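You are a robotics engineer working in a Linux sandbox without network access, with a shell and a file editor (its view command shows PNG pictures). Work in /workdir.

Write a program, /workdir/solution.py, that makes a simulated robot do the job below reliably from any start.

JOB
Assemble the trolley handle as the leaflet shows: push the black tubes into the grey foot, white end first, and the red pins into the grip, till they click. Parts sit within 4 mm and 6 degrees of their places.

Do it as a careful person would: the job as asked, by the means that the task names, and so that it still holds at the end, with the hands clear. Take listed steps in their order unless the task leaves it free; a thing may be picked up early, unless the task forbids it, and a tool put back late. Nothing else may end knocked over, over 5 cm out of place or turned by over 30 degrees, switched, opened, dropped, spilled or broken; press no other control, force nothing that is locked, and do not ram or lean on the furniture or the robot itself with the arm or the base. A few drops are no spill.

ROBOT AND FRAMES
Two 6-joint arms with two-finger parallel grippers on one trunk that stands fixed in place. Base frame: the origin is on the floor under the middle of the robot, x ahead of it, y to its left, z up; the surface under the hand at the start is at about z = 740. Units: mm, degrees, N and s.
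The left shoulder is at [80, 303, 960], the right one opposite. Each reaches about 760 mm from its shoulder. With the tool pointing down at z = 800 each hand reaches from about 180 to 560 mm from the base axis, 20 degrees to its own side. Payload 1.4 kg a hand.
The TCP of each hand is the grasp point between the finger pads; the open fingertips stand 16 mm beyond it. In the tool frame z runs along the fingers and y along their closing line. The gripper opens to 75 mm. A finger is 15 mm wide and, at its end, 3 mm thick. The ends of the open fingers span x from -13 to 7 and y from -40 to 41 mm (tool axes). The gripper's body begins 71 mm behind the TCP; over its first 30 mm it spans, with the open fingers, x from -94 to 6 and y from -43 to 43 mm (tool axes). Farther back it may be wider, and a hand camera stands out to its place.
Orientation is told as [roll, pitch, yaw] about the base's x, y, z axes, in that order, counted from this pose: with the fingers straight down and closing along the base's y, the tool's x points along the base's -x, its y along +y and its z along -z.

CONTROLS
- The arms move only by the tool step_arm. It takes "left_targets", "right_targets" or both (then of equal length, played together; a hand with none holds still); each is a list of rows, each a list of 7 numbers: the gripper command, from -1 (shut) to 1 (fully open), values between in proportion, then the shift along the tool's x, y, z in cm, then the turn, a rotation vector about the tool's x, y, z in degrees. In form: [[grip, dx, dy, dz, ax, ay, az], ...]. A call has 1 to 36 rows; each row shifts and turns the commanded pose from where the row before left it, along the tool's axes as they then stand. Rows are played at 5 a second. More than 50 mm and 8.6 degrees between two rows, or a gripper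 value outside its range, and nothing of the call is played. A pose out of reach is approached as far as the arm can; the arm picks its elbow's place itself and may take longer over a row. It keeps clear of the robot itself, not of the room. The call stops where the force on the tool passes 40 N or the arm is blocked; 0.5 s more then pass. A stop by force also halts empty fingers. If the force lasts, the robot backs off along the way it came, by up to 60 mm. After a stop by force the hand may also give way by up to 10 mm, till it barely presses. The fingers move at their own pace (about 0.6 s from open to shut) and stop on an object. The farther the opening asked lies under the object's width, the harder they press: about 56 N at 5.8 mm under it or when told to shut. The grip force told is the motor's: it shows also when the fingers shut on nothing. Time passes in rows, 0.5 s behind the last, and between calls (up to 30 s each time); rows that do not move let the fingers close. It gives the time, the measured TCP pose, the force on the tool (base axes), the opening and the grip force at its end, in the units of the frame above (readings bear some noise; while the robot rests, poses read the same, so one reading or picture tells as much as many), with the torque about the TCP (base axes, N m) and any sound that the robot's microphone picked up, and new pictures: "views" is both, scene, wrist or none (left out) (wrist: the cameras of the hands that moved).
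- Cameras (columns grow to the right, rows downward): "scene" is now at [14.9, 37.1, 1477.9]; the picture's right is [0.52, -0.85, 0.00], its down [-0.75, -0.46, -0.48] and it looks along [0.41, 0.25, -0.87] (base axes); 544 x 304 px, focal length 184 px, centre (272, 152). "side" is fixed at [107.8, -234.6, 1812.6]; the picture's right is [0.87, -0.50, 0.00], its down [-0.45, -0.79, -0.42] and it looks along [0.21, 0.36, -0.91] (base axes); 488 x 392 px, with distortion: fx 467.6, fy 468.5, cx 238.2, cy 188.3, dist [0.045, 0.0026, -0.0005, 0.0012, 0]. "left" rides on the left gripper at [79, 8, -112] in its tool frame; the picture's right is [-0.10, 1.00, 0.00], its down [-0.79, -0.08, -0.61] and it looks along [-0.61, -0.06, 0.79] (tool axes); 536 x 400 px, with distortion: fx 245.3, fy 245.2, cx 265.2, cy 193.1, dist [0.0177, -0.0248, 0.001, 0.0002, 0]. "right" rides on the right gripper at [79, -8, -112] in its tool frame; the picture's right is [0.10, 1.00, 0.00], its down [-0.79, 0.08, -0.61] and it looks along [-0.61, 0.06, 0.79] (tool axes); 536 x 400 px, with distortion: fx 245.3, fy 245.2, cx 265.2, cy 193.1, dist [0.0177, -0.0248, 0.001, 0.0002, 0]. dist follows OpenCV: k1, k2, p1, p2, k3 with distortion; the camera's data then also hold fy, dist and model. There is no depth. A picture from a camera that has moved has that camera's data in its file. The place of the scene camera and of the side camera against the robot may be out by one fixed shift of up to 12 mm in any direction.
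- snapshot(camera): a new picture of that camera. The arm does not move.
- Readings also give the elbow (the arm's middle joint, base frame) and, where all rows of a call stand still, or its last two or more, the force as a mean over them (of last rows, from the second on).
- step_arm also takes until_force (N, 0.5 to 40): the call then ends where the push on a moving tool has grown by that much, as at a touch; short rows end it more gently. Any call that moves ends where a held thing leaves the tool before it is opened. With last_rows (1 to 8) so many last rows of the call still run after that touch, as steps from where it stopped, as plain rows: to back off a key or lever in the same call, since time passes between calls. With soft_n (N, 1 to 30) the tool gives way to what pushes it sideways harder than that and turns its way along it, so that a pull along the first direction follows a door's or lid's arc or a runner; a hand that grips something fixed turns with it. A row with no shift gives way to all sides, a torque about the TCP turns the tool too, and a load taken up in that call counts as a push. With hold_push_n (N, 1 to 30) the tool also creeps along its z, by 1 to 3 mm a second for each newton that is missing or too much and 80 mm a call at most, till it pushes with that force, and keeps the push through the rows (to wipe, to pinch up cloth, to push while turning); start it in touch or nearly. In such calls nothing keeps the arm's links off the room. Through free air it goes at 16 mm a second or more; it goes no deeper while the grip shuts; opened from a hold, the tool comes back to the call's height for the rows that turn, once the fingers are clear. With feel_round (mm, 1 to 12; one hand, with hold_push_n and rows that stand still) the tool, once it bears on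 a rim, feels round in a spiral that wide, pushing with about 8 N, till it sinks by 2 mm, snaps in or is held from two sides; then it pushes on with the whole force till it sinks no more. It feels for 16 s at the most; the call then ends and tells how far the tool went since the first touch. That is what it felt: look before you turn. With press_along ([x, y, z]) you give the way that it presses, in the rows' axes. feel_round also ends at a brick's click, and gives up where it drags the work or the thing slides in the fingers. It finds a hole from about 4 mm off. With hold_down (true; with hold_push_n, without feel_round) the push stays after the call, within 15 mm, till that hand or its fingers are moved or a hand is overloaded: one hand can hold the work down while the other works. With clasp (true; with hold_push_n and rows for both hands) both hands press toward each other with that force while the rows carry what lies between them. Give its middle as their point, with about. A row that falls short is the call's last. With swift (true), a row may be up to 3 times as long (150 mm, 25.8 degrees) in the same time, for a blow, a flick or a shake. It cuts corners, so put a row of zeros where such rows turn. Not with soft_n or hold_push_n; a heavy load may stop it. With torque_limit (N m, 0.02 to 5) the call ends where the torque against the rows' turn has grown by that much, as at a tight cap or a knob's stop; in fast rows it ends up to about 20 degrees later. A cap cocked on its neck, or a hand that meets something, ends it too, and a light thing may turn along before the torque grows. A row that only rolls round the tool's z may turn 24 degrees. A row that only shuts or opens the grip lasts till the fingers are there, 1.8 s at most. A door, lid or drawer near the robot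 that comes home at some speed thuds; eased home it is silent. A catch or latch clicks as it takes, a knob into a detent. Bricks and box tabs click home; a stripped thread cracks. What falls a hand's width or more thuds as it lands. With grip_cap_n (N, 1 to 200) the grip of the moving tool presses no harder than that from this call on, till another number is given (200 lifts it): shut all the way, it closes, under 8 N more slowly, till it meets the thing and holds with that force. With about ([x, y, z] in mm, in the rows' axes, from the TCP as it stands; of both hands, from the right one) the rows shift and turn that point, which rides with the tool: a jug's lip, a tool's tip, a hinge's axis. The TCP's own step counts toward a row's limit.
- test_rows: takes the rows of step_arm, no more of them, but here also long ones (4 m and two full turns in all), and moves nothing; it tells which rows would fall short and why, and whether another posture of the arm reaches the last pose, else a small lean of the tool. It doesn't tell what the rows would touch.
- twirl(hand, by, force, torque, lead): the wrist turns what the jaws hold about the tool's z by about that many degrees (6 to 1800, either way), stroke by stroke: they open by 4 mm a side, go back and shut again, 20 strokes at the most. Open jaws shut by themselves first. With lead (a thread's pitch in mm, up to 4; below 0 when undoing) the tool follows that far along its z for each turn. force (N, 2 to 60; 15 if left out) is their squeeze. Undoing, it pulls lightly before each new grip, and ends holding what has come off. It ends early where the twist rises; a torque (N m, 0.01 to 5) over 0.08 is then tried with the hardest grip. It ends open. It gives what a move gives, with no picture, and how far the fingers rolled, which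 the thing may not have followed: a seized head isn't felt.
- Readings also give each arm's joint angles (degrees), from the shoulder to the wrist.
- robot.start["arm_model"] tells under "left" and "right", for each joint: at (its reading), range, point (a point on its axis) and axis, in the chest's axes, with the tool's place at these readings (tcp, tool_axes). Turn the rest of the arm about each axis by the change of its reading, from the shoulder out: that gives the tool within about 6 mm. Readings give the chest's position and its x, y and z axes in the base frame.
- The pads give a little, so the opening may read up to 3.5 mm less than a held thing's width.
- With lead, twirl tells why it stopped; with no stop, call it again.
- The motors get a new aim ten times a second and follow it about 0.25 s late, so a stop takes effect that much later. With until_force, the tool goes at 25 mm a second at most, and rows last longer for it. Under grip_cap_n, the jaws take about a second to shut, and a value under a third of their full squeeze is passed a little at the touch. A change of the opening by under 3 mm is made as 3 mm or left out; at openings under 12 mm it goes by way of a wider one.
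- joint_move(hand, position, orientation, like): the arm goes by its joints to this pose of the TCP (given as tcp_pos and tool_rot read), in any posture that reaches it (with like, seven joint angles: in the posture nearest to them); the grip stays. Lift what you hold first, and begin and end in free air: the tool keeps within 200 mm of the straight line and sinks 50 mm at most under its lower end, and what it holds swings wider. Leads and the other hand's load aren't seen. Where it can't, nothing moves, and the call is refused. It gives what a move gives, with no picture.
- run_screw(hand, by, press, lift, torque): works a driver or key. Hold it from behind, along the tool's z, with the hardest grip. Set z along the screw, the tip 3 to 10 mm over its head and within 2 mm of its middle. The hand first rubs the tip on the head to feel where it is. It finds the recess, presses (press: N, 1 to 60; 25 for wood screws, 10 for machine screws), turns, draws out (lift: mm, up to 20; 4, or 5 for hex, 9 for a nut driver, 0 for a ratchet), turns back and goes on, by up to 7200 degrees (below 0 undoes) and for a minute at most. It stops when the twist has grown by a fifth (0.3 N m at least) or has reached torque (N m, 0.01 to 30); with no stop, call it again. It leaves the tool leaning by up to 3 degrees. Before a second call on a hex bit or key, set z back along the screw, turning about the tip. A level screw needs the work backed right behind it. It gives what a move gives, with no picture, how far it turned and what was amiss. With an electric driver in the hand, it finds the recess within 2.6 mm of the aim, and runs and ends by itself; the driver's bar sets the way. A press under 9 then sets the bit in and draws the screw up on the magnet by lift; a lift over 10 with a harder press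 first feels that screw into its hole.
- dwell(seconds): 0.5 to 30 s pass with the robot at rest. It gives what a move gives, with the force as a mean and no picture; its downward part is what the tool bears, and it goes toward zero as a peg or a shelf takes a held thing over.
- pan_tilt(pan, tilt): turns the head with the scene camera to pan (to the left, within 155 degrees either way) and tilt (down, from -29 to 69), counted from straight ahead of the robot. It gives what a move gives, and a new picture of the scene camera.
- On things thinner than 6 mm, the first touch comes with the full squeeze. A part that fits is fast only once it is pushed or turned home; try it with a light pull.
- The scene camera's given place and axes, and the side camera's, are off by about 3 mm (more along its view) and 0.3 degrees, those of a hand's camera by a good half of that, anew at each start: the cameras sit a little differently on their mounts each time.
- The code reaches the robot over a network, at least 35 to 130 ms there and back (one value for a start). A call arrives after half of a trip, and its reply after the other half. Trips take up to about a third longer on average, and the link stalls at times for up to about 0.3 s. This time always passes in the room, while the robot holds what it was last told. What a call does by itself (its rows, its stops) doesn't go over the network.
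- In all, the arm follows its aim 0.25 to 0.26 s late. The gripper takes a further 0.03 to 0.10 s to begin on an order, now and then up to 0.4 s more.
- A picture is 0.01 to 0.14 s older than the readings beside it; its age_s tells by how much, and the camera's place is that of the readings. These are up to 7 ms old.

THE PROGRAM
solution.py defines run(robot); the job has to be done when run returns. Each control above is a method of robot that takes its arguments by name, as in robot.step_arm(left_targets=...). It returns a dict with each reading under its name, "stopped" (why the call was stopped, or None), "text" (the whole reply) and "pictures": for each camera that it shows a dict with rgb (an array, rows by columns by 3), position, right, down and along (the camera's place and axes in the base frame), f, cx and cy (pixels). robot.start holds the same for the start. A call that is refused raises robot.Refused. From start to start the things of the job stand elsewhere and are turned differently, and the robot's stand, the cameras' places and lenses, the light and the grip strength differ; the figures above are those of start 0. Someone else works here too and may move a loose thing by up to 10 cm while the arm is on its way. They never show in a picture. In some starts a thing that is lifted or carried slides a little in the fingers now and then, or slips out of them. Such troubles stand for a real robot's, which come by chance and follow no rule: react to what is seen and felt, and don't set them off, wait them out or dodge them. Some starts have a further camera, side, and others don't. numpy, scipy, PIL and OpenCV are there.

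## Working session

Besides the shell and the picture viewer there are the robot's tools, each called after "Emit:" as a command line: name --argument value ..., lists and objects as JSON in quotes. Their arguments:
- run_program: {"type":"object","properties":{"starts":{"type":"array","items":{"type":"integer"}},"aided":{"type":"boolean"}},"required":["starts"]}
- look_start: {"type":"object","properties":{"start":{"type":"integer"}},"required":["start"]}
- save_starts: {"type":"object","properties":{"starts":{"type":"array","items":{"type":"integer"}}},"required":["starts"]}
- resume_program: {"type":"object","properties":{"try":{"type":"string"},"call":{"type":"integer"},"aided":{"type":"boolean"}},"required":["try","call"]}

Start 0 reads:
clock: 0.0
left_tcp_pos: [316.3, 350.3, 1025.4]
left_tool_rot: [0.3, 1.0, -0.4]
left_ft_force: [0.6, 0.9, -0.2]
left_torque: [-0.04, 0.03, 0.01]
left_gripper_width: 75.0
left_grasp_force: 0.0
left_joint angles: [-9.2, 8.7, 0.0, 85.0, 87.2, 90.5, -9.6]
left_elbow: [119.0, 308.9, 1221.0]
right_tcp_pos: [308.2, -375.3, 959.1]
right_tool_rot: [-0.6, 0.4, -0.3]
right_ft_force: [-1.1, 0.2, -0.2]
right_torque: [-0.02, 0.0, 0.03]
right_gripper_width: 75.0
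right_grasp_force: 0.1
right_joint angles: [-14.1, 6.9, 0.0, 102.0, 71.3, 90.7, -13.8]
right_elbow: [110.0, -313.0, 1221.8]
chest position: [0.0, -0.0, 960.0]
chest axes: [[1.0, -0.0004, 0.0], [0.0004, 1.0, 0.0], [0.0, 0.0, 1.0]]
head pan, tilt: [31.4, 61.0]
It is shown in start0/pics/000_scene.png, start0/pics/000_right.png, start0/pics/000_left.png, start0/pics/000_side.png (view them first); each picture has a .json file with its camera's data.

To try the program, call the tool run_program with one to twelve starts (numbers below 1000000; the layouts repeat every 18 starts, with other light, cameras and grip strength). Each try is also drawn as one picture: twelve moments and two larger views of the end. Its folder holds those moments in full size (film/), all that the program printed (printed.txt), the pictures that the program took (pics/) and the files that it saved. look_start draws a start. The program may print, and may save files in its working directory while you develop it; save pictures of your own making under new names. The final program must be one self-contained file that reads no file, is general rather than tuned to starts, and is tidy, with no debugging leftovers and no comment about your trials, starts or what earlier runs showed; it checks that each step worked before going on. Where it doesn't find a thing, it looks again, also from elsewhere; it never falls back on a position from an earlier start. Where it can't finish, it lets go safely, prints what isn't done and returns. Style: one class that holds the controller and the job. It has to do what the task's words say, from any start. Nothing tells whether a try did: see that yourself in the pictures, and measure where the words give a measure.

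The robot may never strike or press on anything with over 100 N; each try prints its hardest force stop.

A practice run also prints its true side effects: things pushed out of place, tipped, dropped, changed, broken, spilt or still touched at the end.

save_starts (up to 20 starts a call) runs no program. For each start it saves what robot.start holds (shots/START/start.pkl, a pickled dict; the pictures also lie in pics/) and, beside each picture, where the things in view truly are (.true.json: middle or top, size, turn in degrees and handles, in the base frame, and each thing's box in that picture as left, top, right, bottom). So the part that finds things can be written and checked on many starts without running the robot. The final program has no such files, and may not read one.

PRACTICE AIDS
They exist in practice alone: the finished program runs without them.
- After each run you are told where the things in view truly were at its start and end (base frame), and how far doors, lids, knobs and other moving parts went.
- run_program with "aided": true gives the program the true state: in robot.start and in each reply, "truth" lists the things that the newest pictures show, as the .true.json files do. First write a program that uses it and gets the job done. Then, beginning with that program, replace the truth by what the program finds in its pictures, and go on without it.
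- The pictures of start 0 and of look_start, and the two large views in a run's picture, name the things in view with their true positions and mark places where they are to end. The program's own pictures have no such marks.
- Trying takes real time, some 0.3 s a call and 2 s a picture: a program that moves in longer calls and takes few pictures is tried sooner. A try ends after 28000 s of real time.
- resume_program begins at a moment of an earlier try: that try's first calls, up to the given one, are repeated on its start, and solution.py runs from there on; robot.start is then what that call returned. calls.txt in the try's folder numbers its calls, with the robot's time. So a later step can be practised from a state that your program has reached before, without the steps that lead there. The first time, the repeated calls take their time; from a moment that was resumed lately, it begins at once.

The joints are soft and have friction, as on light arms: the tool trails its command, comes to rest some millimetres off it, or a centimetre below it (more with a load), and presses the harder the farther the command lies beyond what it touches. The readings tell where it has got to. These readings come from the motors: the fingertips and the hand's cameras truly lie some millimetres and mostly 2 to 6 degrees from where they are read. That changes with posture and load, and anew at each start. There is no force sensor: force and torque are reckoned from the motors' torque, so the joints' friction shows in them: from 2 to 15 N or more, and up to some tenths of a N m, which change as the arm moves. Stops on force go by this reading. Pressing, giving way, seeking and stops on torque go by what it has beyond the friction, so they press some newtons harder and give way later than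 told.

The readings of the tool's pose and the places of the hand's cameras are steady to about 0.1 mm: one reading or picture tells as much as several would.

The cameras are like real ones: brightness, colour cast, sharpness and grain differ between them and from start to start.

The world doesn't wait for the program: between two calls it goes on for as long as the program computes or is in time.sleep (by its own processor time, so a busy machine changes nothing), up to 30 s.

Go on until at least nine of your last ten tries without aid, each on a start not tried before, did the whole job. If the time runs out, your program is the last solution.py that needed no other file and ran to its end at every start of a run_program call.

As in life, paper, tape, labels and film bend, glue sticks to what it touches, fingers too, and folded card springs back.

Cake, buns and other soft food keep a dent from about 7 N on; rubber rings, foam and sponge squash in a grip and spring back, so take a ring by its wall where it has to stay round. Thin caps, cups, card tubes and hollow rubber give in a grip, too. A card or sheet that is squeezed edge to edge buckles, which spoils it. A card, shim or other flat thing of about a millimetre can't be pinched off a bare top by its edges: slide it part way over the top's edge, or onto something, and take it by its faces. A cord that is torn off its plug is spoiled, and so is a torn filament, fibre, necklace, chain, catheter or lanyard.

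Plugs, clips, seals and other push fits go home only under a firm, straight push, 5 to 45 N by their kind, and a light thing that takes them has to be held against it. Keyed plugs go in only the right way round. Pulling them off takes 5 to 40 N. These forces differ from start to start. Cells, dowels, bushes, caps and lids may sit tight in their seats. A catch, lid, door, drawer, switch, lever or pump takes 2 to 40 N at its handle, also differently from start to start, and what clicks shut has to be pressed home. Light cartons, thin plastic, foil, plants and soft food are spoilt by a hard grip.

```bash
cd /workdir; ls -laR . | head -50; cat start0/pics/*.json; nproc; free -g; python3 -c "import cv2, scipy, numpy; print(cv2.__version__, scipy.__version__, numpy.__version__)"; pip list 2>/dev/null
```

```text
.:
total 16
drwxr-xr-x  4 agent agent 4096 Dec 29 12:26 .
drwxr-xr-x 22 root  root  4096 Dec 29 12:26 ..
drwxr-xr-x  2 agent agent 4096 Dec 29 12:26 pics
drwxr-xr-x  3 agent agent 4096 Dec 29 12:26 start0

./pics:
total 8
drwxr-xr-x 2 agent agent 4096 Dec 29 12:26 .
drwxr-xr-x 4 agent agent 4096 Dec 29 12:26 ..

./start0:
total 12
drwxr-xr-x 3 agent agent 4096 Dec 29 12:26 .
drwxr-xr-x 4 agent agent 4096 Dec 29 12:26 ..
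drwxr-xr-x 2 agent agent 4096 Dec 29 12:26 pics

./start0/pics:
total 1156
drwxr-xr-x 2 agent agent   4096 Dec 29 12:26 .
drwxr-xr-x 3 agent agent   4096 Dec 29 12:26 ..
-rw-r--r-- 1 agent agent    274 Jan  1  1970 000_left.json
-rw-r--r-- 1 agent agent 292410 Jan  1  1970 000_left.png
-rw-r--r-- 1 agent agent    271 Jan  1  1970 000_right.json
-rw-r--r-- 1 agent agent 272768 Jan  1  1970 000_right.png
-rw-r--r-- 1 agent agent    194 Jan  1  1970 000_scene.json
-rw-r--r-- 1 agent agent 276575 Jan  1  1970 000_scene.png
-rw-r--r-- 1 agent agent    273 Jan  1  1970 000_side.json
-rw-r--r-- 1 agent agent 310679 Jan  1  1970 000_side.png
{"position": [239.2, 358.5, 1139.7], "right": [0.1057, 0.9944, 0.0045], "down": [0.7967, -0.0874, 0.5981], "along": [0.5951, -0.0596, -0.8014], "f": 245.3, "cx": 265.2, "cy": 193.1, "fy": 245.2, "dist": [0.0177, -0.0248, 0.001, 0.0002, 0], "model": "radial", "age_s": 0.106}{"position": [230.3, -381.8, 1072.0], "right": [-0.091, 0.9958, -0.0094], "down": [0.791, 0.078, 0.6068], "along": [0.605, 0.0478, -0.7948], "f": 245.3, "cx": 265.2, "cy": 193.1, "fy": 245.2, "dist": [0.0177, -0.0248, 0.001, 0.0002, 0], "model": "radial", "age_s": 0.092}{"position": [14.9, 37.1, 1477.9], "right": [0.5206, -0.8538, 0.0], "down": [-0.7468, -0.4553, -0.4848], "along": [0.4139, 0.2524, -0.8746], "f": 184.5, "cx": 272.0, "cy": 152.0, "age_s": 0.107}{"position": [107.8, -234.6, 1812.6], "right": [0.8684, -0.4958, 0.0], "down": [-0.4506, -0.7891, -0.4175], "along": [0.207, 0.3626, -0.9087], "f": 467.6, "cx": 238.2, "cy": 188.3, "fy": 468.5, "dist": [0.045, 0.0026, -0.0005, 0.0012, 0], "model": "radial", "age_s": 0.103}2
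               total        used        free      shared  buff/cache   available
Mem:               3           0           3           0           0           3
Swap:              0           0           0
4.12.0 1.16.1 2.3.5
```

View /workdir/start0/pics/000_scene.png

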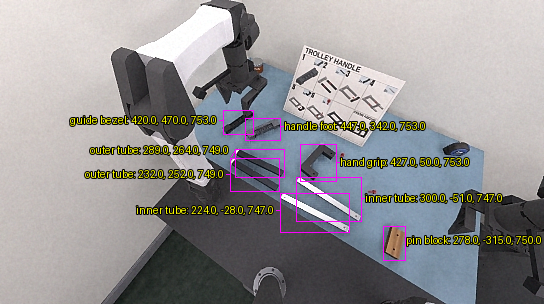

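View /workdir/start0/pics/000_right.png

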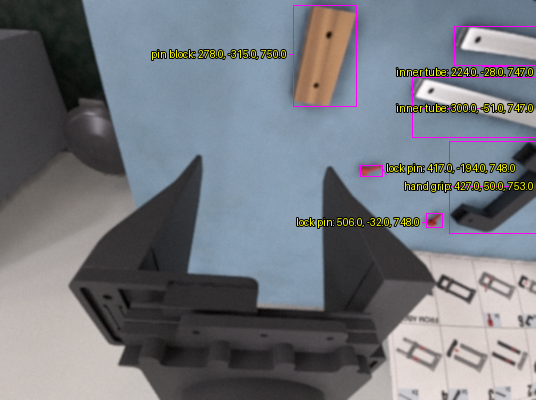

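View /workdir/start0/pics/000_left.png

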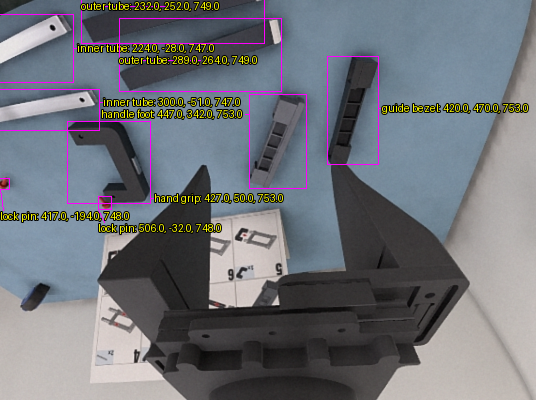

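View /workdir/start0/pics/000_side.png

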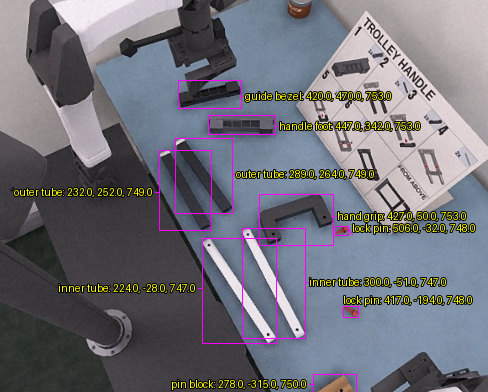

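Emit:
save_starts --starts '[0,1,2,3,4,5,6,7,8,9,10,11,12,13,14,15,16,17]'

```text
shots/0: start.pkl, pics/000_scene.true.json, pics/000_right.true.json, pics/000_left.true.json, pics/000_side.true.json
shots/1: start.pkl, pics/000_scene.true.json, pics/000_right.true.json, pics/000_left.true.json, pics/000_side.true.json
shots/2: start.pkl, pics/000_scene.true.json, pics/000_right.true.json, pics/000_left.true.json, pics/000_side.true.json
shots/3: start.pkl, pics/000_scene.true.json, pics/000_right.true.json, pics/000_left.true.json, pics/000_side.true.json
shots/4: start.pkl, pics/000_scene.true.json, pics/000_right.true.json, pics/000_left.true.json, pics/000_side.true.json
shots/5: start.pkl, pics/000_scene.true.json, pics/000_right.true.json, pics/000_left.true.json, pics/000_side.true.json
shots/6: start.pkl, pics/000_scene.true.json, pics/000_right.true.json, pics/000_left.true.json, pics/000_side.true.json
shots/7: start.pkl, pics/000_scene.true.json, pics/000_right.true.json, pics/000_left.true.json, pics/000_side.true.json
shots/8: start.pkl, pics/000_scene.true.json, pics/000_right.true.json, pics/000_left.true.json, pics/000_side.true.json
shots/9: start.pkl, pics/000_scene.true.json, pics/000_right.true.json, pics/000_left.true.json, pics/000_side.true.json
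shots/10: start.pkl, pics/000_scene.true.json, pics/000_right.true.json, pics/000_left.true.json, pics/000_side.true.json
shots/11: start.pkl, pics/000_scene.true.json, pics/000_right.true.json, pics/000_left.true.json, pics/000_side.true.json
shots/12: start.pkl, pics/000_scene.true.json, pics/000_right.true.json, pics/000_left.true.json, pics/000_side.true.json
shots/13: start.pkl, pics/000_scene.true.json, pics/000_right.true.json, pics/000_left.true.json, pics/000_side.true.json
shots/14: start.pkl, pics/000_scene.true.json, pics/000_right.true.json, pics/000_left.true.json, pics/000_side.true.json
shots/15: start.pkl, pics/000_scene.true.json, pics/000_right.true.json, pics/000_left.true.json, pics/000_side.true.json
shots/16: start.pkl, pics/000_scene.true.json, pics/000_right.true.json, pics/000_left.true.json, pics/000_side.true.json
shots/17: start.pkl, pics/000_scene.true.json, pics/000_right.true.json, pics/000_left.true.json, pics/000_side.true.json
```

Emit:
look_start --start 1

```text
clock: 0.0
left_tcp_pos: [288.9, 267.7, 1029.0]
left_tool_rot: [-0.4, -0.1, -0.1]
left_ft_force: [0.6, 0.6, -0.6]
left_torque: [-0.03, 0.04, 0.0]
left_gripper_width: 75.0
left_grasp_force: 0.1
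left_joint angles: [6.5, 1.3, 0.0, 92.1, 86.5, 89.6, 6.4]
left_elbow: [86.0, 297.0, 1223.8]
right_tcp_pos: [271.2, 21.8, 964.2]
right_tool_rot: [0.4, 0.2, 0.2]
right_ft_force: [0.0, -0.6, -0.6]
right_torque: [0.01, 0.03, 0.04]
right_gripper_width: 75.0
right_grasp_force: 0.1
right_joint angles: [51.5, 31.7, 0.0, 67.6, 80.5, 89.6, 51.3]
right_elbow: [159.1, -175.9, 1185.0]
chest position: [-0.0, -0.0, 960.2]
chest axes: [[1.0, -0.0004, 0.0], [0.0004, 1.0, 0.0], [0.0, 0.0, 1.0]]
head pan, tilt: [28.1, 64.3]
pictures: runs/002_start1/pics/000_scene.png, runs/002_start1/pics/000_right.png, runs/002_start1/pics/000_left.png, runs/002_start1/pics/000_side.png
```

```bash
cd /workdir; cat shots/0/pics/000_scene.true.json; echo; cat shots/0/pics/000_left.true.json; echo; python3 -c "
import pickle
s=pickle.load(open('shots/0/start.pkl','rb'))
for k,v in s.items():
    if k=='pictures':
        for c,p in v.items():
            print(c,{a:(b if a!='rgb' else b.shape) for a,b in p.items()})
    else: print(k,':',v)
"
```

```text
{"time_s": 0.0, "things": [{"name": "handle foot", "centre": [447.0, 342.0, 753.0], "size": [176.0, 26.0, 40.0], "yaw": -30.0, "tilt": 90, "foot_top_z": [740.0, 766.0], "box": [245, 118, 280, 140]}, {"name": "guide bezel", "centre": [420.0, 470.0, 753.0], "size": [168.0, 26.0, 30.0], "yaw": -15.0, "tilt": 90, "foot_top_z": [740.0, 766.0], "box": [223, 110, 253, 134]}, {"name": "inner tube", "centre": [224.0, -28.0, 747.0], "size": [21.0, 13.0, 270.0], "yaw": 4.0, "tilt": 90, "foot_top_z": [740.0, 753.0], "box": [280, 193, 349, 232]}, {"name": "inner tube", "centre": [300.0, -51.0, 747.0], "size": [21.0, 13.0, 270.0], "yaw": -4.0, "tilt": 90, "foot_top_z": [740.0, 753.0], "box": [296, 177, 361, 221]}, {"name": "hand grip", "centre": [427.0, 50.0, 753.0],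 "size": [81.0, 161.0, 26.0], "yaw": 79.0, "tilt": 0, "foot_top_z": [740.0, 766.0], "box": [300, 144, 336, 181]}, {"name": "outer tube", "centre": [232.0, 252.0, 749.0], "size": [26.0, 18.0, 230.0], "yaw": -1.0, "tilt": 90, "foot_top_z": [740.0, 758.0], "box": [230, 158, 279, 191]}, {"name": "outer tube", "centre": [289.0, 264.0, 749.0], "size": [26.0, 18.0, 230.0], "yaw": 4.0, "tilt": 90, "foot_top_z": [740.0, 758.0], "box": [235, 149, 284, 177]}, {"name": "lock pin", "centre": [417.0, -194.0, 748.0], "size": [15.0, 15.0, 31.0], "yaw": -60.0, "tilt": 93, "foot_top_z": [740.0, 756.0]}, {"name": "lock pin", "centre": [506.0, -32.0, 748.0], "size": [15.0, 15.0, 31.0], "yaw": -4.0, "tilt": 93, "foot_top_z": [740.0, 756.0]}, {"name": "pin block", "centre": [278.0, -315.0, 750.0], "size": [44.0, 96.0, 20.0], "yaw": -90.0, "tilt": 0, "foot_top_z": [740.0, 760.0], "box": [383, 226, 405, 260]}]}
{"time_s": 0.0, "things": [{"name": "handle foot", "centre": [447.0, 342.0, 753.0], "size": [176.0, 26.0, 40.0], "yaw": -30.0, "tilt": 90, "foot_top_z": [740.0, 766.0], "box": [249, 94, 306, 188]}, {"name": "guide bezel", "centre": [420.0, 470.0, 753.0], "size": [168.0, 26.0, 30.0], "yaw": -15.0, "tilt": 90, "foot_top_z": [740.0, 766.0], "box": [327, 56, 378, 164]}, {"name": "inner tube", "centre": [224.0, -28.0, 747.0], "size": [21.0, 13.0, 270.0], "yaw": 4.0, "tilt": 90, "foot_top_z": [740.0, 753.0], "box": [-32, 14, 73, 82]}, {"name": "inner tube", "centre": [300.0, -51.0, 747.0], "size": [21.0, 13.0, 270.0], "yaw": -4.0, "tilt": 90, "foot_top_z": [740.0, 753.0], "box": [-36, 89, 99, 130]}, {"name": "hand grip", "centre": [427.0, 50.0, 753.0], "size": [81.0, 161.0, 26.0], "yaw": 79.0, "tilt": 0, "foot_top_z": [740.0, 766.0], "box": [67, 121, 150, 203]}, {"name": "outer tube", "centre":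 [232.0, 252.0, 749.0], "size": [26.0, 18.0, 230.0], "yaw": -1.0, "tilt": 90, "foot_top_z": [740.0, 758.0], "box": [81, -28, 264, 43]}, {"name": "outer tube", "centre": [289.0, 264.0, 749.0], "size": [26.0, 18.0, 230.0], "yaw": 4.0, "tilt": 90, "foot_top_z": [740.0, 758.0], "box": [119, 18, 281, 91]}, {"name": "lock pin", "centre": [417.0, -194.0, 748.0], "size": [15.0, 15.0, 31.0], "yaw": -60.0, "tilt": 93, "foot_top_z": [740.0, 756.0], "box": [-2, 178, 9, 189]}, {"name": "lock pin", "centre": [506.0, -32.0, 748.0], "size": [15.0, 15.0, 31.0], "yaw": -4.0, "tilt": 93, "foot_top_z": [740.0, 756.0], "box": [98, 196, 111, 209]}, {"name": "pin block", "centre": [278.0, -315.0, 750.0], "size": [44.0, 96.0, 20.0], "yaw": -90.0, "tilt": 0, "foot_top_z": [740.0, 760.0]}]}
stopped : None
text : clock: 0.0
left_tcp_pos: [316.3, 350.3, 1025.4]
left_tool_rot: [0.3, 1.0, -0.4]
left_ft_force: [0.6, 0.9, -0.2]
left_torque: [-0.04, 0.03, 0.01]
left_gripper_width: 75.0
left_grasp_force: 0.0
left_joint angles: [-9.2, 8.7, 0.0, 85.0, 87.2, 90.5, -9.6]
left_elbow: [119.0, 308.9, 1221.0]
right_tcp_pos: [308.2, -375.3, 959.1]
right_tool_rot: [-0.6, 0.4, -0.3]
right_ft_force: [-1.1, 0.2, -0.2]
right_torque: [-0.02, 0.0, 0.03]
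right_gripper_width: 75.0
right_grasp_force: 0.1
right_joint angles: [-14.1, 6.9, 0.0, 102.0, 71.3, 90.7, -13.8]
right_elbow: [110.0, -313.0, 1221.8]
chest position: [0.0, -0.0, 960.0]
chest axes: [[1.0, -0.0004, 0.0], [0.0004, 1.0, 0.0], [0.0, 0.0, 1.0]]
head pan, tilt: [31.4, 61.0]
clock : 0.0
left_tcp_pos : [316.3, 350.3, 1025.4]
left_tool_rot : [0.3, 1.0, -0.4]
left_ft_force : [0.6, 0.9, -0.2]
left_torque : [-0.04, 0.03, 0.01]
left_gripper_width : 75.0
left_grasp_force : 0.0
left_joint angles : [-9.2, 8.7, 0.0, 85.0, 87.2, 90.5, -9.6]
left_elbow : [119.0, 308.9, 1221.0]
right_tcp_pos : [308.2, -375.3, 959.1]
right_tool_rot : [-0.6, 0.4, -0.3]
right_ft_force : [-1.1, 0.2, -0.2]
right_torque : [-0.02, 0.0, 0.03]
right_gripper_width : 75.0
right_grasp_force : 0.1
right_joint angles : [-14.1, 6.9, 0.0, 102.0, 71.3, 90.7, -13.8]
right_elbow : [110.0, -313.0, 1221.8]
chest position : [0.0, -0.0, 960.0]
chest axes : [[1.0, -0.0004, 0.0], [0.0004, 1.0, 0.0], [0.0, 0.0, 1.0]]
head pan, tilt : [31.4, 61.0]
scene {'position': array([  14.9,   37.1, 1477.9]), 'right': array([ 0.5206, -0.8538,  0.    ]), 'down': array([-0.7468, -0.4553, -0.4848]), 'along': array([ 0.4139,  0.2524, -0.8746]), 'f': 184.5, 'cx': 272.0, 'cy': 152.0, 'age_s': 0.107, 'rgb': (304, 544, 3)}
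right {'position': array([ 230.3, -381.8, 1072. ]), 'right': array([-0.091 ,  0.9958, -0.0094]), 'down': array([0.791 , 0.078 , 0.6068]), 'along': array([ 0.605 ,  0.0478, -0.7948]), 'f': 245.3, 'cx': 265.2, 'cy': 193.1, 'fy': 245.2, 'dist': array([ 0.0177, -0.0248,  0.001 ,  0.0002,  0.    ]), 'model': 'radial', 'age_s': 0.092, 'rgb': (400, 536, 3)}
left {'position': array([ 239.2,  358.5, 1139.7]), 'right': array([0.1057, 0.9944, 0.0045]), 'down': array([ 0.7967, -0.0874,  0.5981]), 'along': array([ 0.5951, -0.0596, -0.8014]), 'f': 245.3, 'cx': 265.2, 'cy': 193.1, 'fy': 245.2, 'dist': array([ 0.0177, -0.0248,  0.001 ,  0.0002,  0.    ]), 'model': 'radial', 'age_s': 0.106, 'rgb': (400, 536, 3)}
side {'position': array([ 107.8, -234.6, 1812.6]), 'right': array([ 0.8684, -0.4958,  0.    ]), 'down': array([-0.4506, -0.7891, -0.4175]), 'along': array([ 0.207 ,  0.3626, -0.9087]), 'f': 467.6, 'cx': 238.2, 'cy': 188.3, 'fy': 468.5, 'dist': array([ 0.045 ,  0.0026, -0.0005,  0.0012,  0.    ]), 'model': 'radial', 'age_s': 0.103, 'rgb': (392, 488, 3)}
arm_model : {'left': {'at': [-9.18, 8.7, 0.0, 85.04, 87.21, 90.51, -9.57], 'range': [[-148.0, 173.0], [-88.0, 118.0], [0.0, 0.0], [2.0, 175.0], [-88.0, 88.0], [2.0, 178.0], [-118.0, 118.0]], 'point': [[60.0, 300.0, -40.9], [79.7, 303.2, 0.0], [79.7, 303.2, 0.0], [119.2, 309.5, 261.0], [364.4, 349.2, 304.8], [402.1, 355.3, 230.2], [362.5, 349.2, 195.6]], 'axis': [[0.0, 0.0, -1.0], [-0.1596, 0.9872, 0.0], [0.0, 0.0, 0.0], [-0.1596, 0.9872, 0.0], [-0.1596, 0.9872, 0.0], [0.987, 0.1596, -0.0167], [0.0179, -0.0062, 0.9998]], 'slides': [False, False, False, False, False, False, False], 'tcp': [316.2, 350.3, 65.4], 'tool_axes': [[-0.9998, 0.0067, 0.0179], [0.0068, 1.0, 0.0061], [-0.0179, 0.0062, -0.9998]]}, 'right': {'at': [-14.12, 6.9, 0.0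, 102.03, 71.29, 90.68, -13.83], 'range': [[-148.0, 173.0], [-88.0, 118.0], [0.0, 0.0], [2.0, 175.0], [-88.0, 88.0], [2.0, 178.0], [-118.0, 118.0]], 'point': [[60.0, -300.0, -40.9], [79.4, -304.9, 0.0], [79.4, -304.9, 0.0], [110.2, -312.6, 262.1], [353.8, -373.9, 239.3], [391.8, -383.5, 165.2], [353.3, -374.2, 130.0]], 'axis': [[0.0, 0.0, 1.0], [0.244, 0.9698, 0.0], [0.0, 0.0, 0.0], [0.244, 0.9698, 0.0], [0.244, 0.9698, 0.0], [-0.9698, 0.244, 0.0039], [-0.0067, -0.0105, -0.9999]], 'slides': [False, False, False, False, False, False, False], 'tcp': [308.4, -375.4, -0.7], 'tool_axes': [[-1.0, 0.0051, 0.0066], [0.005, 0.9999, -0.0105], [-0.0067, -0.0105, -0.9999]]}}
```

```bash
cd /workdir; mkdir -p tmp; python3 -c "
import cv2,numpy as np
ims=[cv2.imread(f'shots/{i}/pics/000_scene.png') for i in range(18)]
print([i.shape for i in ims])
H=max(i.shape[0] for i in ims);W=max(i.shape[1] for i in ims)
def pad(i):
    o=np.zeros((H,W,3),np.uint8);o[:i.shape[0],:i.shape[1]]=i;return o
ims=[pad(i) for i in ims]
for k in range(2):
    cv2.imwrite(f'tmp/scenes{k}.png',np.vstack([np.hstack(ims[9*k+3*r:9*k+3*r+3]) for r in range(3)]))
s=cv2.imread('shots/0/pics/000_side.png')
cv2.imwrite('tmp/leaf.png',cv2.resize(s[0:240,280:488],None,fx=5,fy=5,interpolation=cv2.INTER_CUBIC))
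"
```

```text
[(304, 544, 3), (304, 544, 3), (304, 544, 3), (304, 544, 3), (304, 544, 3), (304, 544, 3), (304, 544, 3), (304, 544, 3), (304, 544, 3), (304, 544, 3), (304, 544, 3), (304, 544, 3), (304, 544, 3), (304, 544, 3), (304, 544, 3), (304, 544, 3), (304, 544, 3), (304, 544, 3)]
```

View /workdir/tmp/scenes0.png

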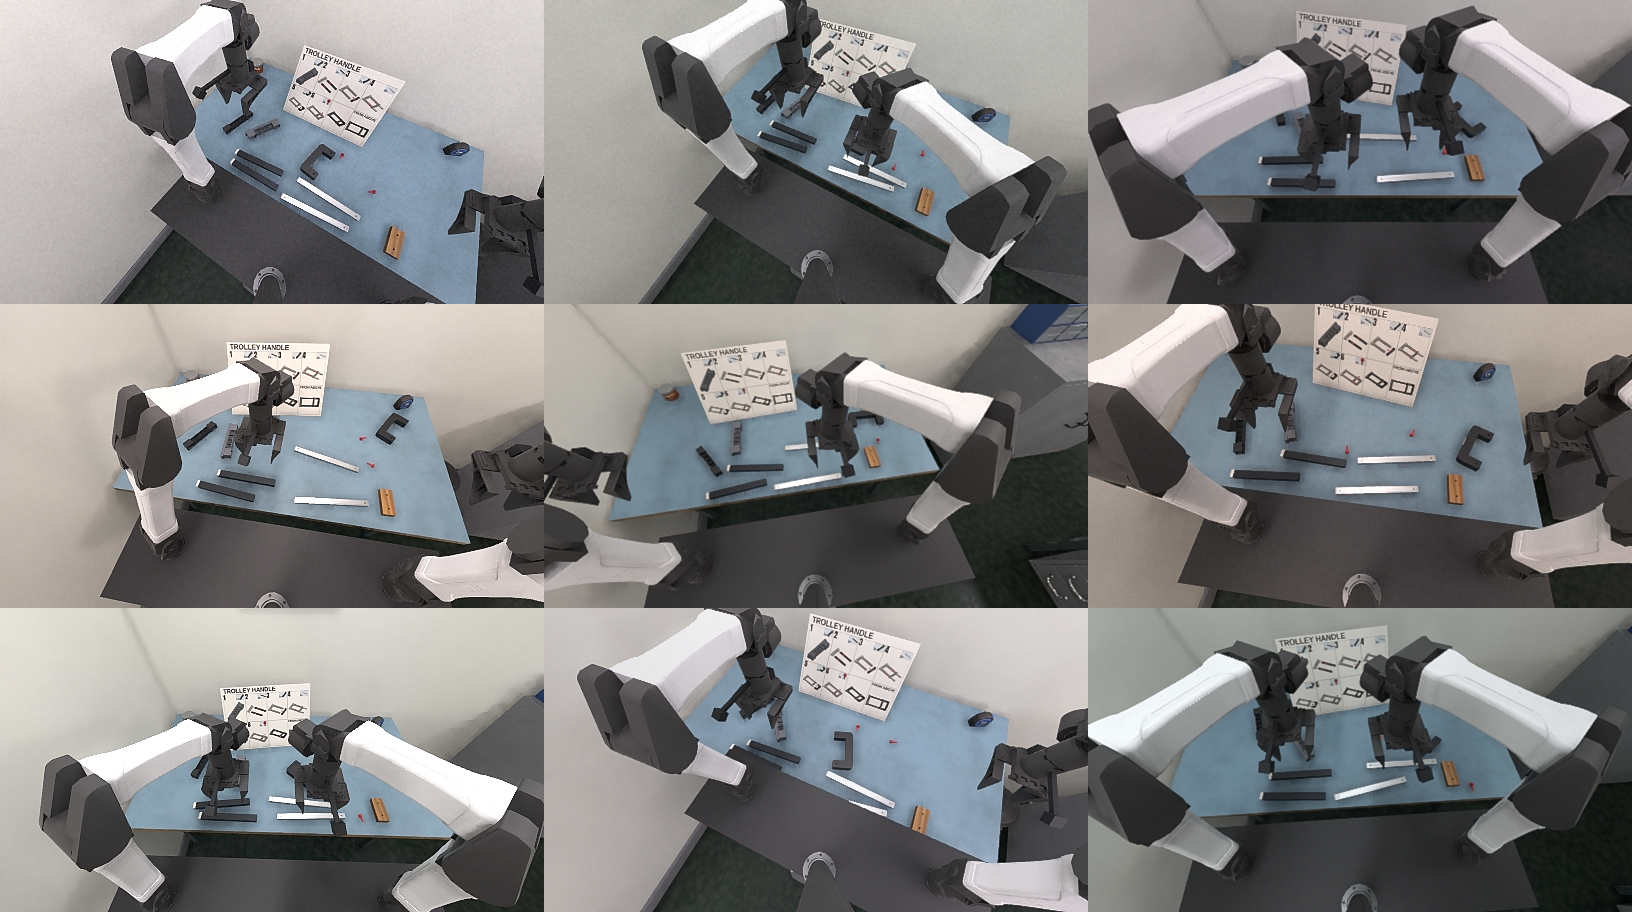

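View /workdir/tmp/scenes1.png

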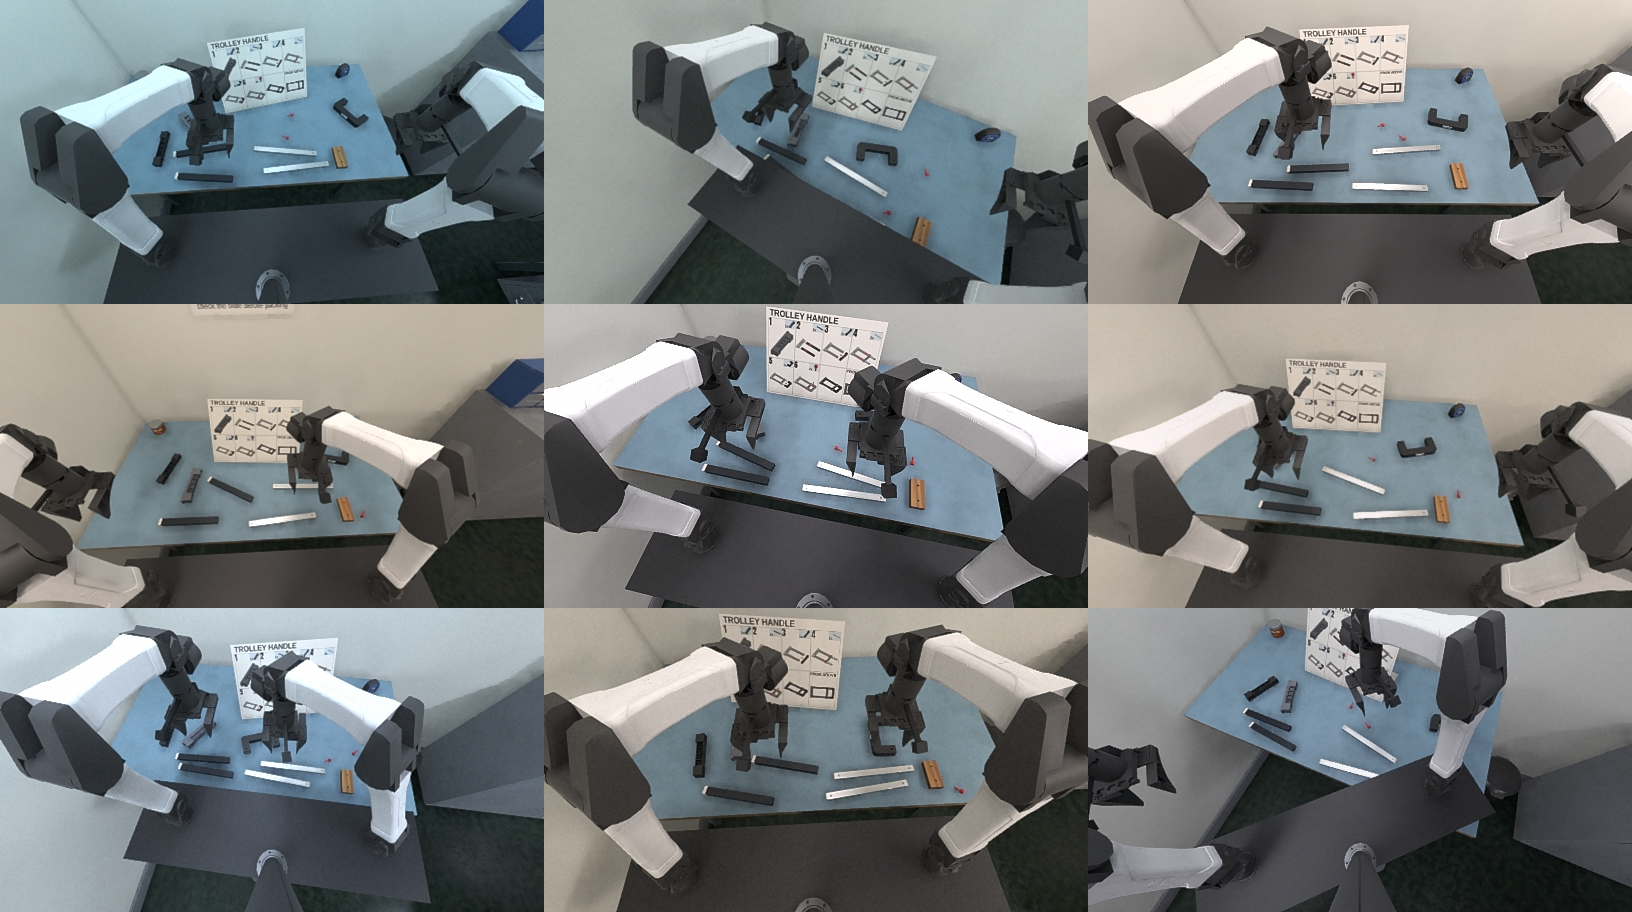

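View /workdir/tmp/leaf.png

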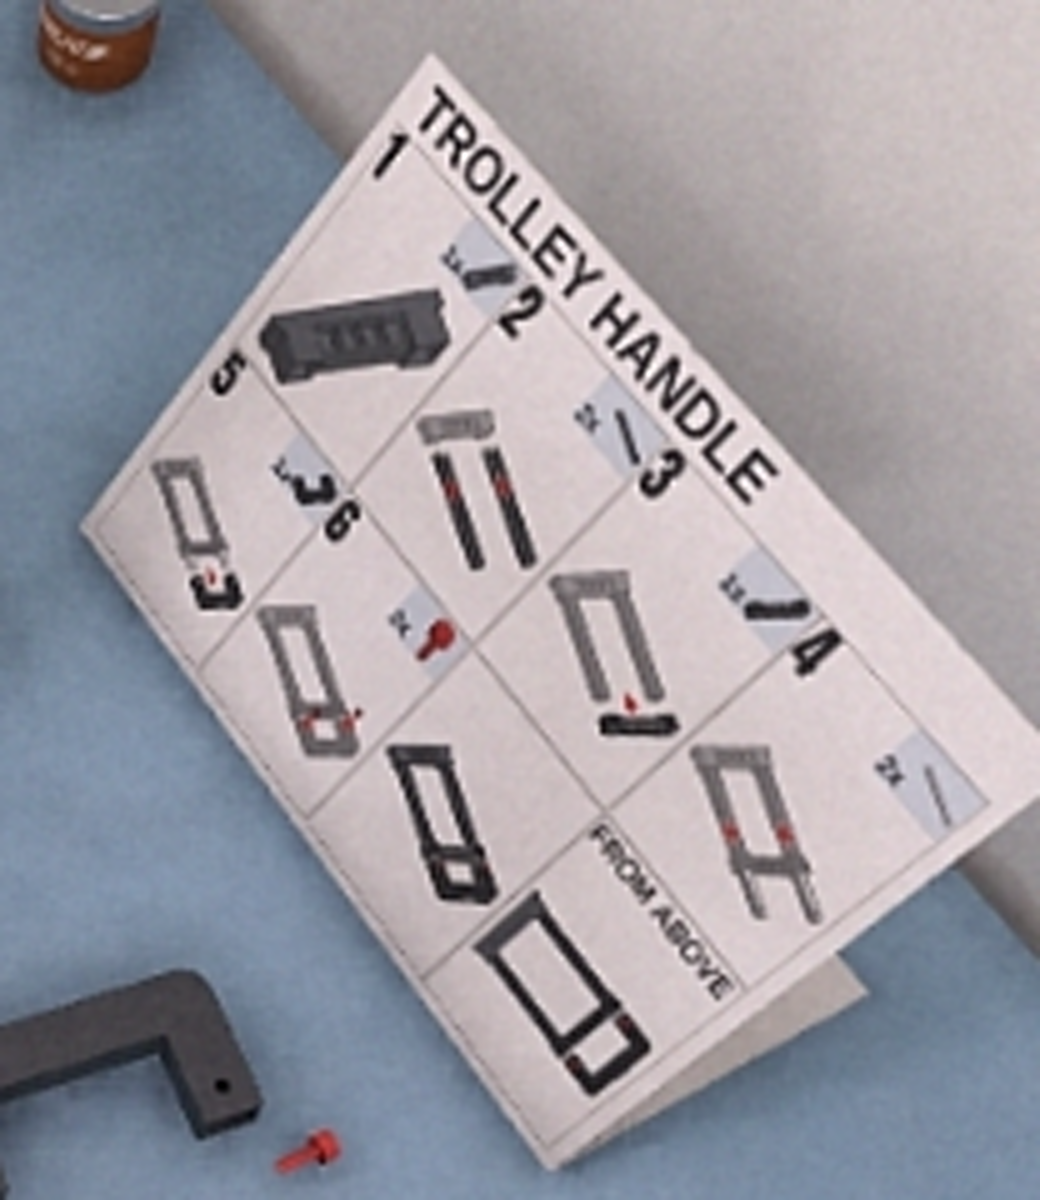

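```bash
cd /workdir; cat > tmp/lay.py <<'E'
import json,glob,pickle,numpy as np
for i in range(18):
    th={}
    for f in glob.glob(f'shots/{i}/pics/*.true.json'):
        for t in json.load(open(f))['things']:
            th[(t['name'],tuple(t['centre']))]=t
    s=pickle.load(open(f'shots/{i}/start.pkl','rb'))
    print(i,'L',s['left_tcp_pos'],s['left_tool_rot'],'R',s['right_tcp_pos'],s['right_tool_rot'],s['head pan, tilt'],s['chest position'], list(s['pictures']))
    print('    ',' | '.join(f"{k[0].split()[-1] if 'tube' not in k[0] else k[0].split()[0]} {int(k[1][0])},{int(k[1][1])},{int(k[1][2])} y{int(t['yaw'])}" for k,t in sorted(th.items())))
E
python3 tmp/lay.py
```

```text
0 L [316.3, 350.3, 1025.4] [0.3, 1.0, -0.4] R [308.2, -375.3, 959.1] [-0.6, 0.4, -0.3] [31.4, 61.0] [0.0, -0.0, 960.0] ['scene', 'right', 'left', 'side']
     bezel 420,470,753 y-15 | grip 427,50,753 y79 | foot 447,342,753 y-30 | inner 224,-28,747 y4 | inner 300,-51,747 y-4 | pin 417,-194,748 y-60 | pin 506,-32,748 y-4 | outer 232,252,749 y-1 | outer 289,264,749 y4 | block 278,-315,750 y-90
1 L [288.9, 267.7, 1029.0] [-0.4, -0.1, -0.1] R [271.2, 21.8, 964.2] [0.4, 0.2, 0.2] [28.1, 64.3] [-0.0, -0.0, 960.2] ['scene', 'right', 'left', 'side']
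     bezel 458,533,753 y-6 | grip 476,44,753 y-93 | foot 491,398,753 y-16 | inner 297,-14,747 y9 | inner 354,-50,747 y0 | pin 412,-120,748 y177 | pin 531,-208,748 y-173 | outer 288,354,749 y8 | outer 354,338,749 y3 | block 328,-265,750 y-90
2 L [264.1, 69.6, 1013.9] [0.8, 0.1, -0.1] R [297.7, -151.3, 1030.4] [0.7, -0.5, 0.0] [-0.2, 59.8] [-0.1, 0.1, 959.9] ['scene', 'right', 'left', 'side']
     bezel 651,332,753 y16 | grip 594,-425,753 y122 | foot 543,220,753 y22 | inner 343,-202,747 y4 | inner 511,-90,747 y-2 | pin 452,-325,748 y159 | pin 571,-194,748 y-114 | outer 320,194,749 y-2 | outer 409,244,749 y2 | block 378,-415,750 y-90
3 L [319.5, 92.7, 964.9] [-0.6, -0.1, -0.2] R [251.6, -471.8, 1018.6] [-0.8, 0.1, -0.1] [8.9, 58.9] [-0.1, 0.0, 960.0] ['scene', 'right', 'left', 'side']
     bezel 515,407,753 y-31 | grip 687,-431,753 y56 | foot 507,272,753 y3 | inner 300,-167,747 y6 | inner 480,-142,747 y-14 | pin 481,-322,748 y-113 | pin 613,-303,748 y116 | outer 280,231,749 y-6 | outer 344,164,749 y-2 | block 328,-365,750 y-90
4 L [248.3, 481.8, 990.3] [0.7, 0.0, 0.1] R [255.2, -93.4, 1002.5] [0.6, 0.1, 0.1] [-9.2, 60.6] [0.1, 0.1, 960.1] ['scene', 'right', 'left', 'side']
     bezel 467,373,753 y35 | grip 586,-345,753 y-2 | foot 569,263,753 y0 | inner 311,-28,747 y2 | inner 474,-84,747 y-3 | pin 451,-367,748 y-13 | pin 599,-72,748 y-10 | outer 323,251,749 y6 | outer 405,179,749 y-8 | block 378,-315,750 y-90
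5 L [289.0, 269.2, 1003.0] [-0.1, -0.3, -0.1] R [299.4, -400.9, 960.8] [-0.7, 0.3, -0.2] [7.6, 64.4] [-0.0, 0.1, 960.0] ['scene', 'right', 'left', 'side']
     bezel 390,504,753 y17 | grip 443,-338,753 y66 | foot 463,338,753 y18 | inner 242,-12,747 y9 | inner 359,-69,747 y10 | pin 377,107,748 y-169 | pin 476,-121,748 y160 | outer 242,363,749 y5 | outer 324,217,749 y-2 | block 278,-265,750 y-90
6 L [299.9, 145.2, 963.4] [-0.4, 0.2, 0.0] R [252.2, -102.6, 1010.5] [0.5, 0.0, 0.0] [1.9, 51.6] [0.0, 0.0, 959.9] ['scene', 'right', 'left', 'side']
     bezel 596,364,753 y-12 | grip 533,-121,753 y138 | foot 555,182,753 y-3 | inner 344,-136,747 y2 | inner 403,-100,747 y-5 | pin 341,-335,748 y11 | pin 481,-277,748 y-103 | outer 331,193,749 y-1 | outer 387,228,749 y6 | block 378,-415,750 y-90
7 L [237.9, 312.2, 1001.6] [-0.3, 0.1, -0.6] R [316.5, -348.3, 961.6] [-0.5, 0.5, -0.2] [24.5, 66.6] [-0.1, -0.1, 960.0] ['scene', 'right', 'left', 'side']
     bezel 419,513,753 y-26 | grip 372,79,753 y-71 | foot 381,379,753 y36 | inner 182,-19,747 y10 | inner 250,-33,747 y-3 | pin 498,-97,748 y102 | pin 498,63,748 y4 | outer 196,387,749 y-1 | outer 252,335,749 y4 | block 228,-265,750 y-90
8 L [299.0, 147.7, 1001.1] [-0.3, 0.2, -0.1] R [248.6, -111.2, 1023.4] [0.5, -0.1, -0.1] [-4.2, 62.0] [0.1, -0.2, 960.0] ['scene', 'right', 'left', 'side']
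     bezel 606,382,753 y13 | grip 502,-282,753 y133 | foot 500,203,753 y32 | inner 290,-64,747 y12 | inner 382,-191,747 y0 | pin 271,-433,748 y-8 | pin 502,-115,748 y-35 | outer 278,215,749 y-4 | outer 361,193,749 y0 | block 328,-365,750 y-90
9 L [304.2, 137.9, 964.3] [-0.6, -0.1, 0.0] R [279.3, -444.4, 961.7] [-0.7, 0.0, -0.2] [-3.8, 61.0] [0.1, 0.0, 960.1] ['scene', 'right', 'left', 'side']
     bezel 473,443,753 y-1 | grip 612,-419,753 y121 | foot 593,332,753 y38 | inner 345,-126,747 y3 | inner 425,-87,747 y-10 | pin 497,-97,748 y-121 | pin 620,-133,748 y-75 | outer 326,248,749 y-7 | outer 453,272,749 y7 | block 378,-315,750 y-90
10 L [261.3, 296.7, 962.7] [0.3, -0.2, 0.0] R [307.8, -372.2, 958.6] [-0.5, 0.8, 0.0] [29.4, 63.9] [-0.1, 0.2, 959.9] ['scene', 'right', 'left', 'side']
     bezel 391,522,753 y19 | grip 437,-21,753 y20 | foot 379,319,753 y10 | inner 176,-14,747 y2 | inner 304,19,747 y-5 | leaflet 657,147,873 y-79 | pin 233,-139,748 y-55 | pin 459,-223,748 y-142 | outer 183,254,749 y-9 | outer 255,330,749 y3 | block 228,-265,750 y-90
11 L [303.5, 135.8, 1006.0] [-0.4, 0.0, -0.2] R [273.7, -451.5, 961.6] [-0.6, 0.0, -0.2] [0.1, 61.0] [-0.0, -0.2, 959.9] ['scene', 'right', 'left', 'side']
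     bezel 498,415,753 y-8 | grip 585,-374,753 y165 | foot 480,286,753 y-21 | inner 284,-107,747 y-2 | inner 441,-185,747 y5 | pin 498,-172,748 y-130 | pin 559,-87,748 y-68 | outer 290,286,749 y-3 | outer 357,157,749 y3 | block 328,-365,750 y-90
12 L [243.5, 485.2, 993.7] [0.5, -0.1, 0.1] R [309.0, -122.3, 963.6] [0.5, 0.1, 0.2] [-2.5, 51.1] [-0.1, 0.1, 960.1] ['scene', 'right', 'left', 'side']
     bezel 573,470,753 y-15 | grip 608,-330,753 y163 | foot 475,341,753 y-6 | inner 298,-54,747 y5 | inner 444,-158,747 y-3 | leaflet 689,46,873 y-94 | pin 306,-382,748 y142 | pin 545,-159,748 y100 | outer 310,319,749 y-1 | outer 446,169,749 y-29 | block 328,-315,750 y-90
13 L [285.7, 269.1, 963.7] [-0.1, 0.6, 0.1] R [265.2, -66.8, 963.4] [0.1, -0.3, 0.0] [11.1, 61.7] [-0.0, 0.0, 959.9] ['scene', 'right', 'left', 'side']
     bezel 508,532,753 y-24 | grip 547,-85,753 y-79 | foot 510,347,753 y33 | inner 284,-30,747 y3 | inner 351,-61,747 y-9 | pin 443,8,748 y64 | pin 450,-252,748 y175 | outer 277,335,749 y-1 | outer 356,329,749 y-15 | block 328,-265,750 y-90
14 L [302.7, 253.9, 963.3] [0.1, -0.1, 0.0] R [300.6, -398.3, 960.1] [-0.4, 0.3, -0.1] [5.4, 55.4] [0.0, 0.1, 959.8] ['scene', 'right', 'left', 'side']
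     bezel 594,512,753 y17 | grip 602,-192,753 y-165 | foot 520,373,753 y-30 | inner 291,-79,747 y8 | inner 417,75,747 y-18 | pin 397,-339,748 y176 | pin 526,3,748 y-109 | outer 280,290,749 y-1 | outer 354,354,749 y-7 | block 328,-265,750 y-90
15 L [288.4, 270.2, 991.7] [0.3, -0.1, -0.1] R [271.9, 17.7, 963.9] [0.7, 0.1, 0.0] [7.1, 65.3] [0.2, 0.1, 959.7] ['scene', 'right', 'left', 'side']
     bezel 426,530,753 y2 | grip 416,110,753 y21 | foot 428,387,753 y-32 | inner 256,17,747 y-5 | inner 313,-43,747 y-1 | leaflet 673,33,873 y-77 | pin 362,-189,748 y-67 | pin 418,-309,748 y136 | outer 253,312,749 y-3 | outer 306,340,749 y3 | block 278,-265,750 y-90
16 L [318.4, 105.1, 963.4] [0.3, -0.3, 0.1] R [332.2, -212.3, 963.4] [0.4, -0.1, 0.1] [-3.0, 61.9] [0.2, 0.1, 960.0] ['scene', 'right', 'left', 'side']
     bezel 445,373,753 y6 | grip 490,-270,753 y89 | foot 507,241,753 y-3 | inner 286,-189,747 y7 | inner 347,-222,747 y3 | leaflet 751,72,873 y-99 | pin 271,-487,748 y-128 | pin 687,-375,748 y64 | outer 288,226,749 y-13 | outer 391,78,749 y-13 | block 328,-415,750 y-90
17 L [290.3, 422.6, 982.5] [0.6, 0.0, 0.1] R [339.2, -202.3, 963.7] [0.5, -0.3, 0.0] [-22.0, 68.2] [-0.0, 0.0, 960.1] ['scene', 'right', 'left', 'side']
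     bezel 781,163,753 y-68 | grip 278,-545,753 y-36 | foot 687,54,753 y-26 | inner 247,-85,747 y-38 | inner 332,-188,747 y-59 | leaflet 728,-265,873 y-140 | pin 416,-220,748 y-164 | pin 538,-194,748 y140 | outer 513,173,749 y-51 | outer 602,176,749 y-45
```

Emit:
look_start --start 17

```text
clock: 0.0
left_tcp_pos: [290.3, 422.6, 982.5]
left_tool_rot: [0.6, 0.0, 0.1]
left_ft_force: [0.6, 0.5, 0.3]
left_torque: [0.01, -0.01, -0.01]
left_gripper_width: 74.9
left_grasp_force: 0.0
left_joint angles: [-23.8, 5.9, 0.0, 97.9, 76.0, 90.5, -23.7]
left_elbow: [103.0, 319.0, 1223.0]
right_tcp_pos: [339.2, -202.3, 963.7]
right_tool_rot: [0.5, -0.3, 0.0]
right_ft_force: [-0.5, -0.7, -0.7]
right_torque: [0.01, 0.01, 0.02]
right_gripper_width: 74.9
right_grasp_force: 0.1
right_joint angles: [16.6, 13.9, 0.0, 92.5, 73.1, 89.6, 16.6]
right_elbow: [140.1, -275.9, 1216.0]
chest position: [-0.0, 0.0, 960.1]
chest axes: [[1.0, 0.0, 0.0], [0.0, 1.0, 0.0], [0.0, 0.0, 1.0]]
head pan, tilt: [-22.0, 68.2]
pictures: runs/003_start17/pics/000_scene.png, runs/003_start17/pics/000_right.png, runs/003_start17/pics/000_left.png, runs/003_start17/pics/000_side.png
```

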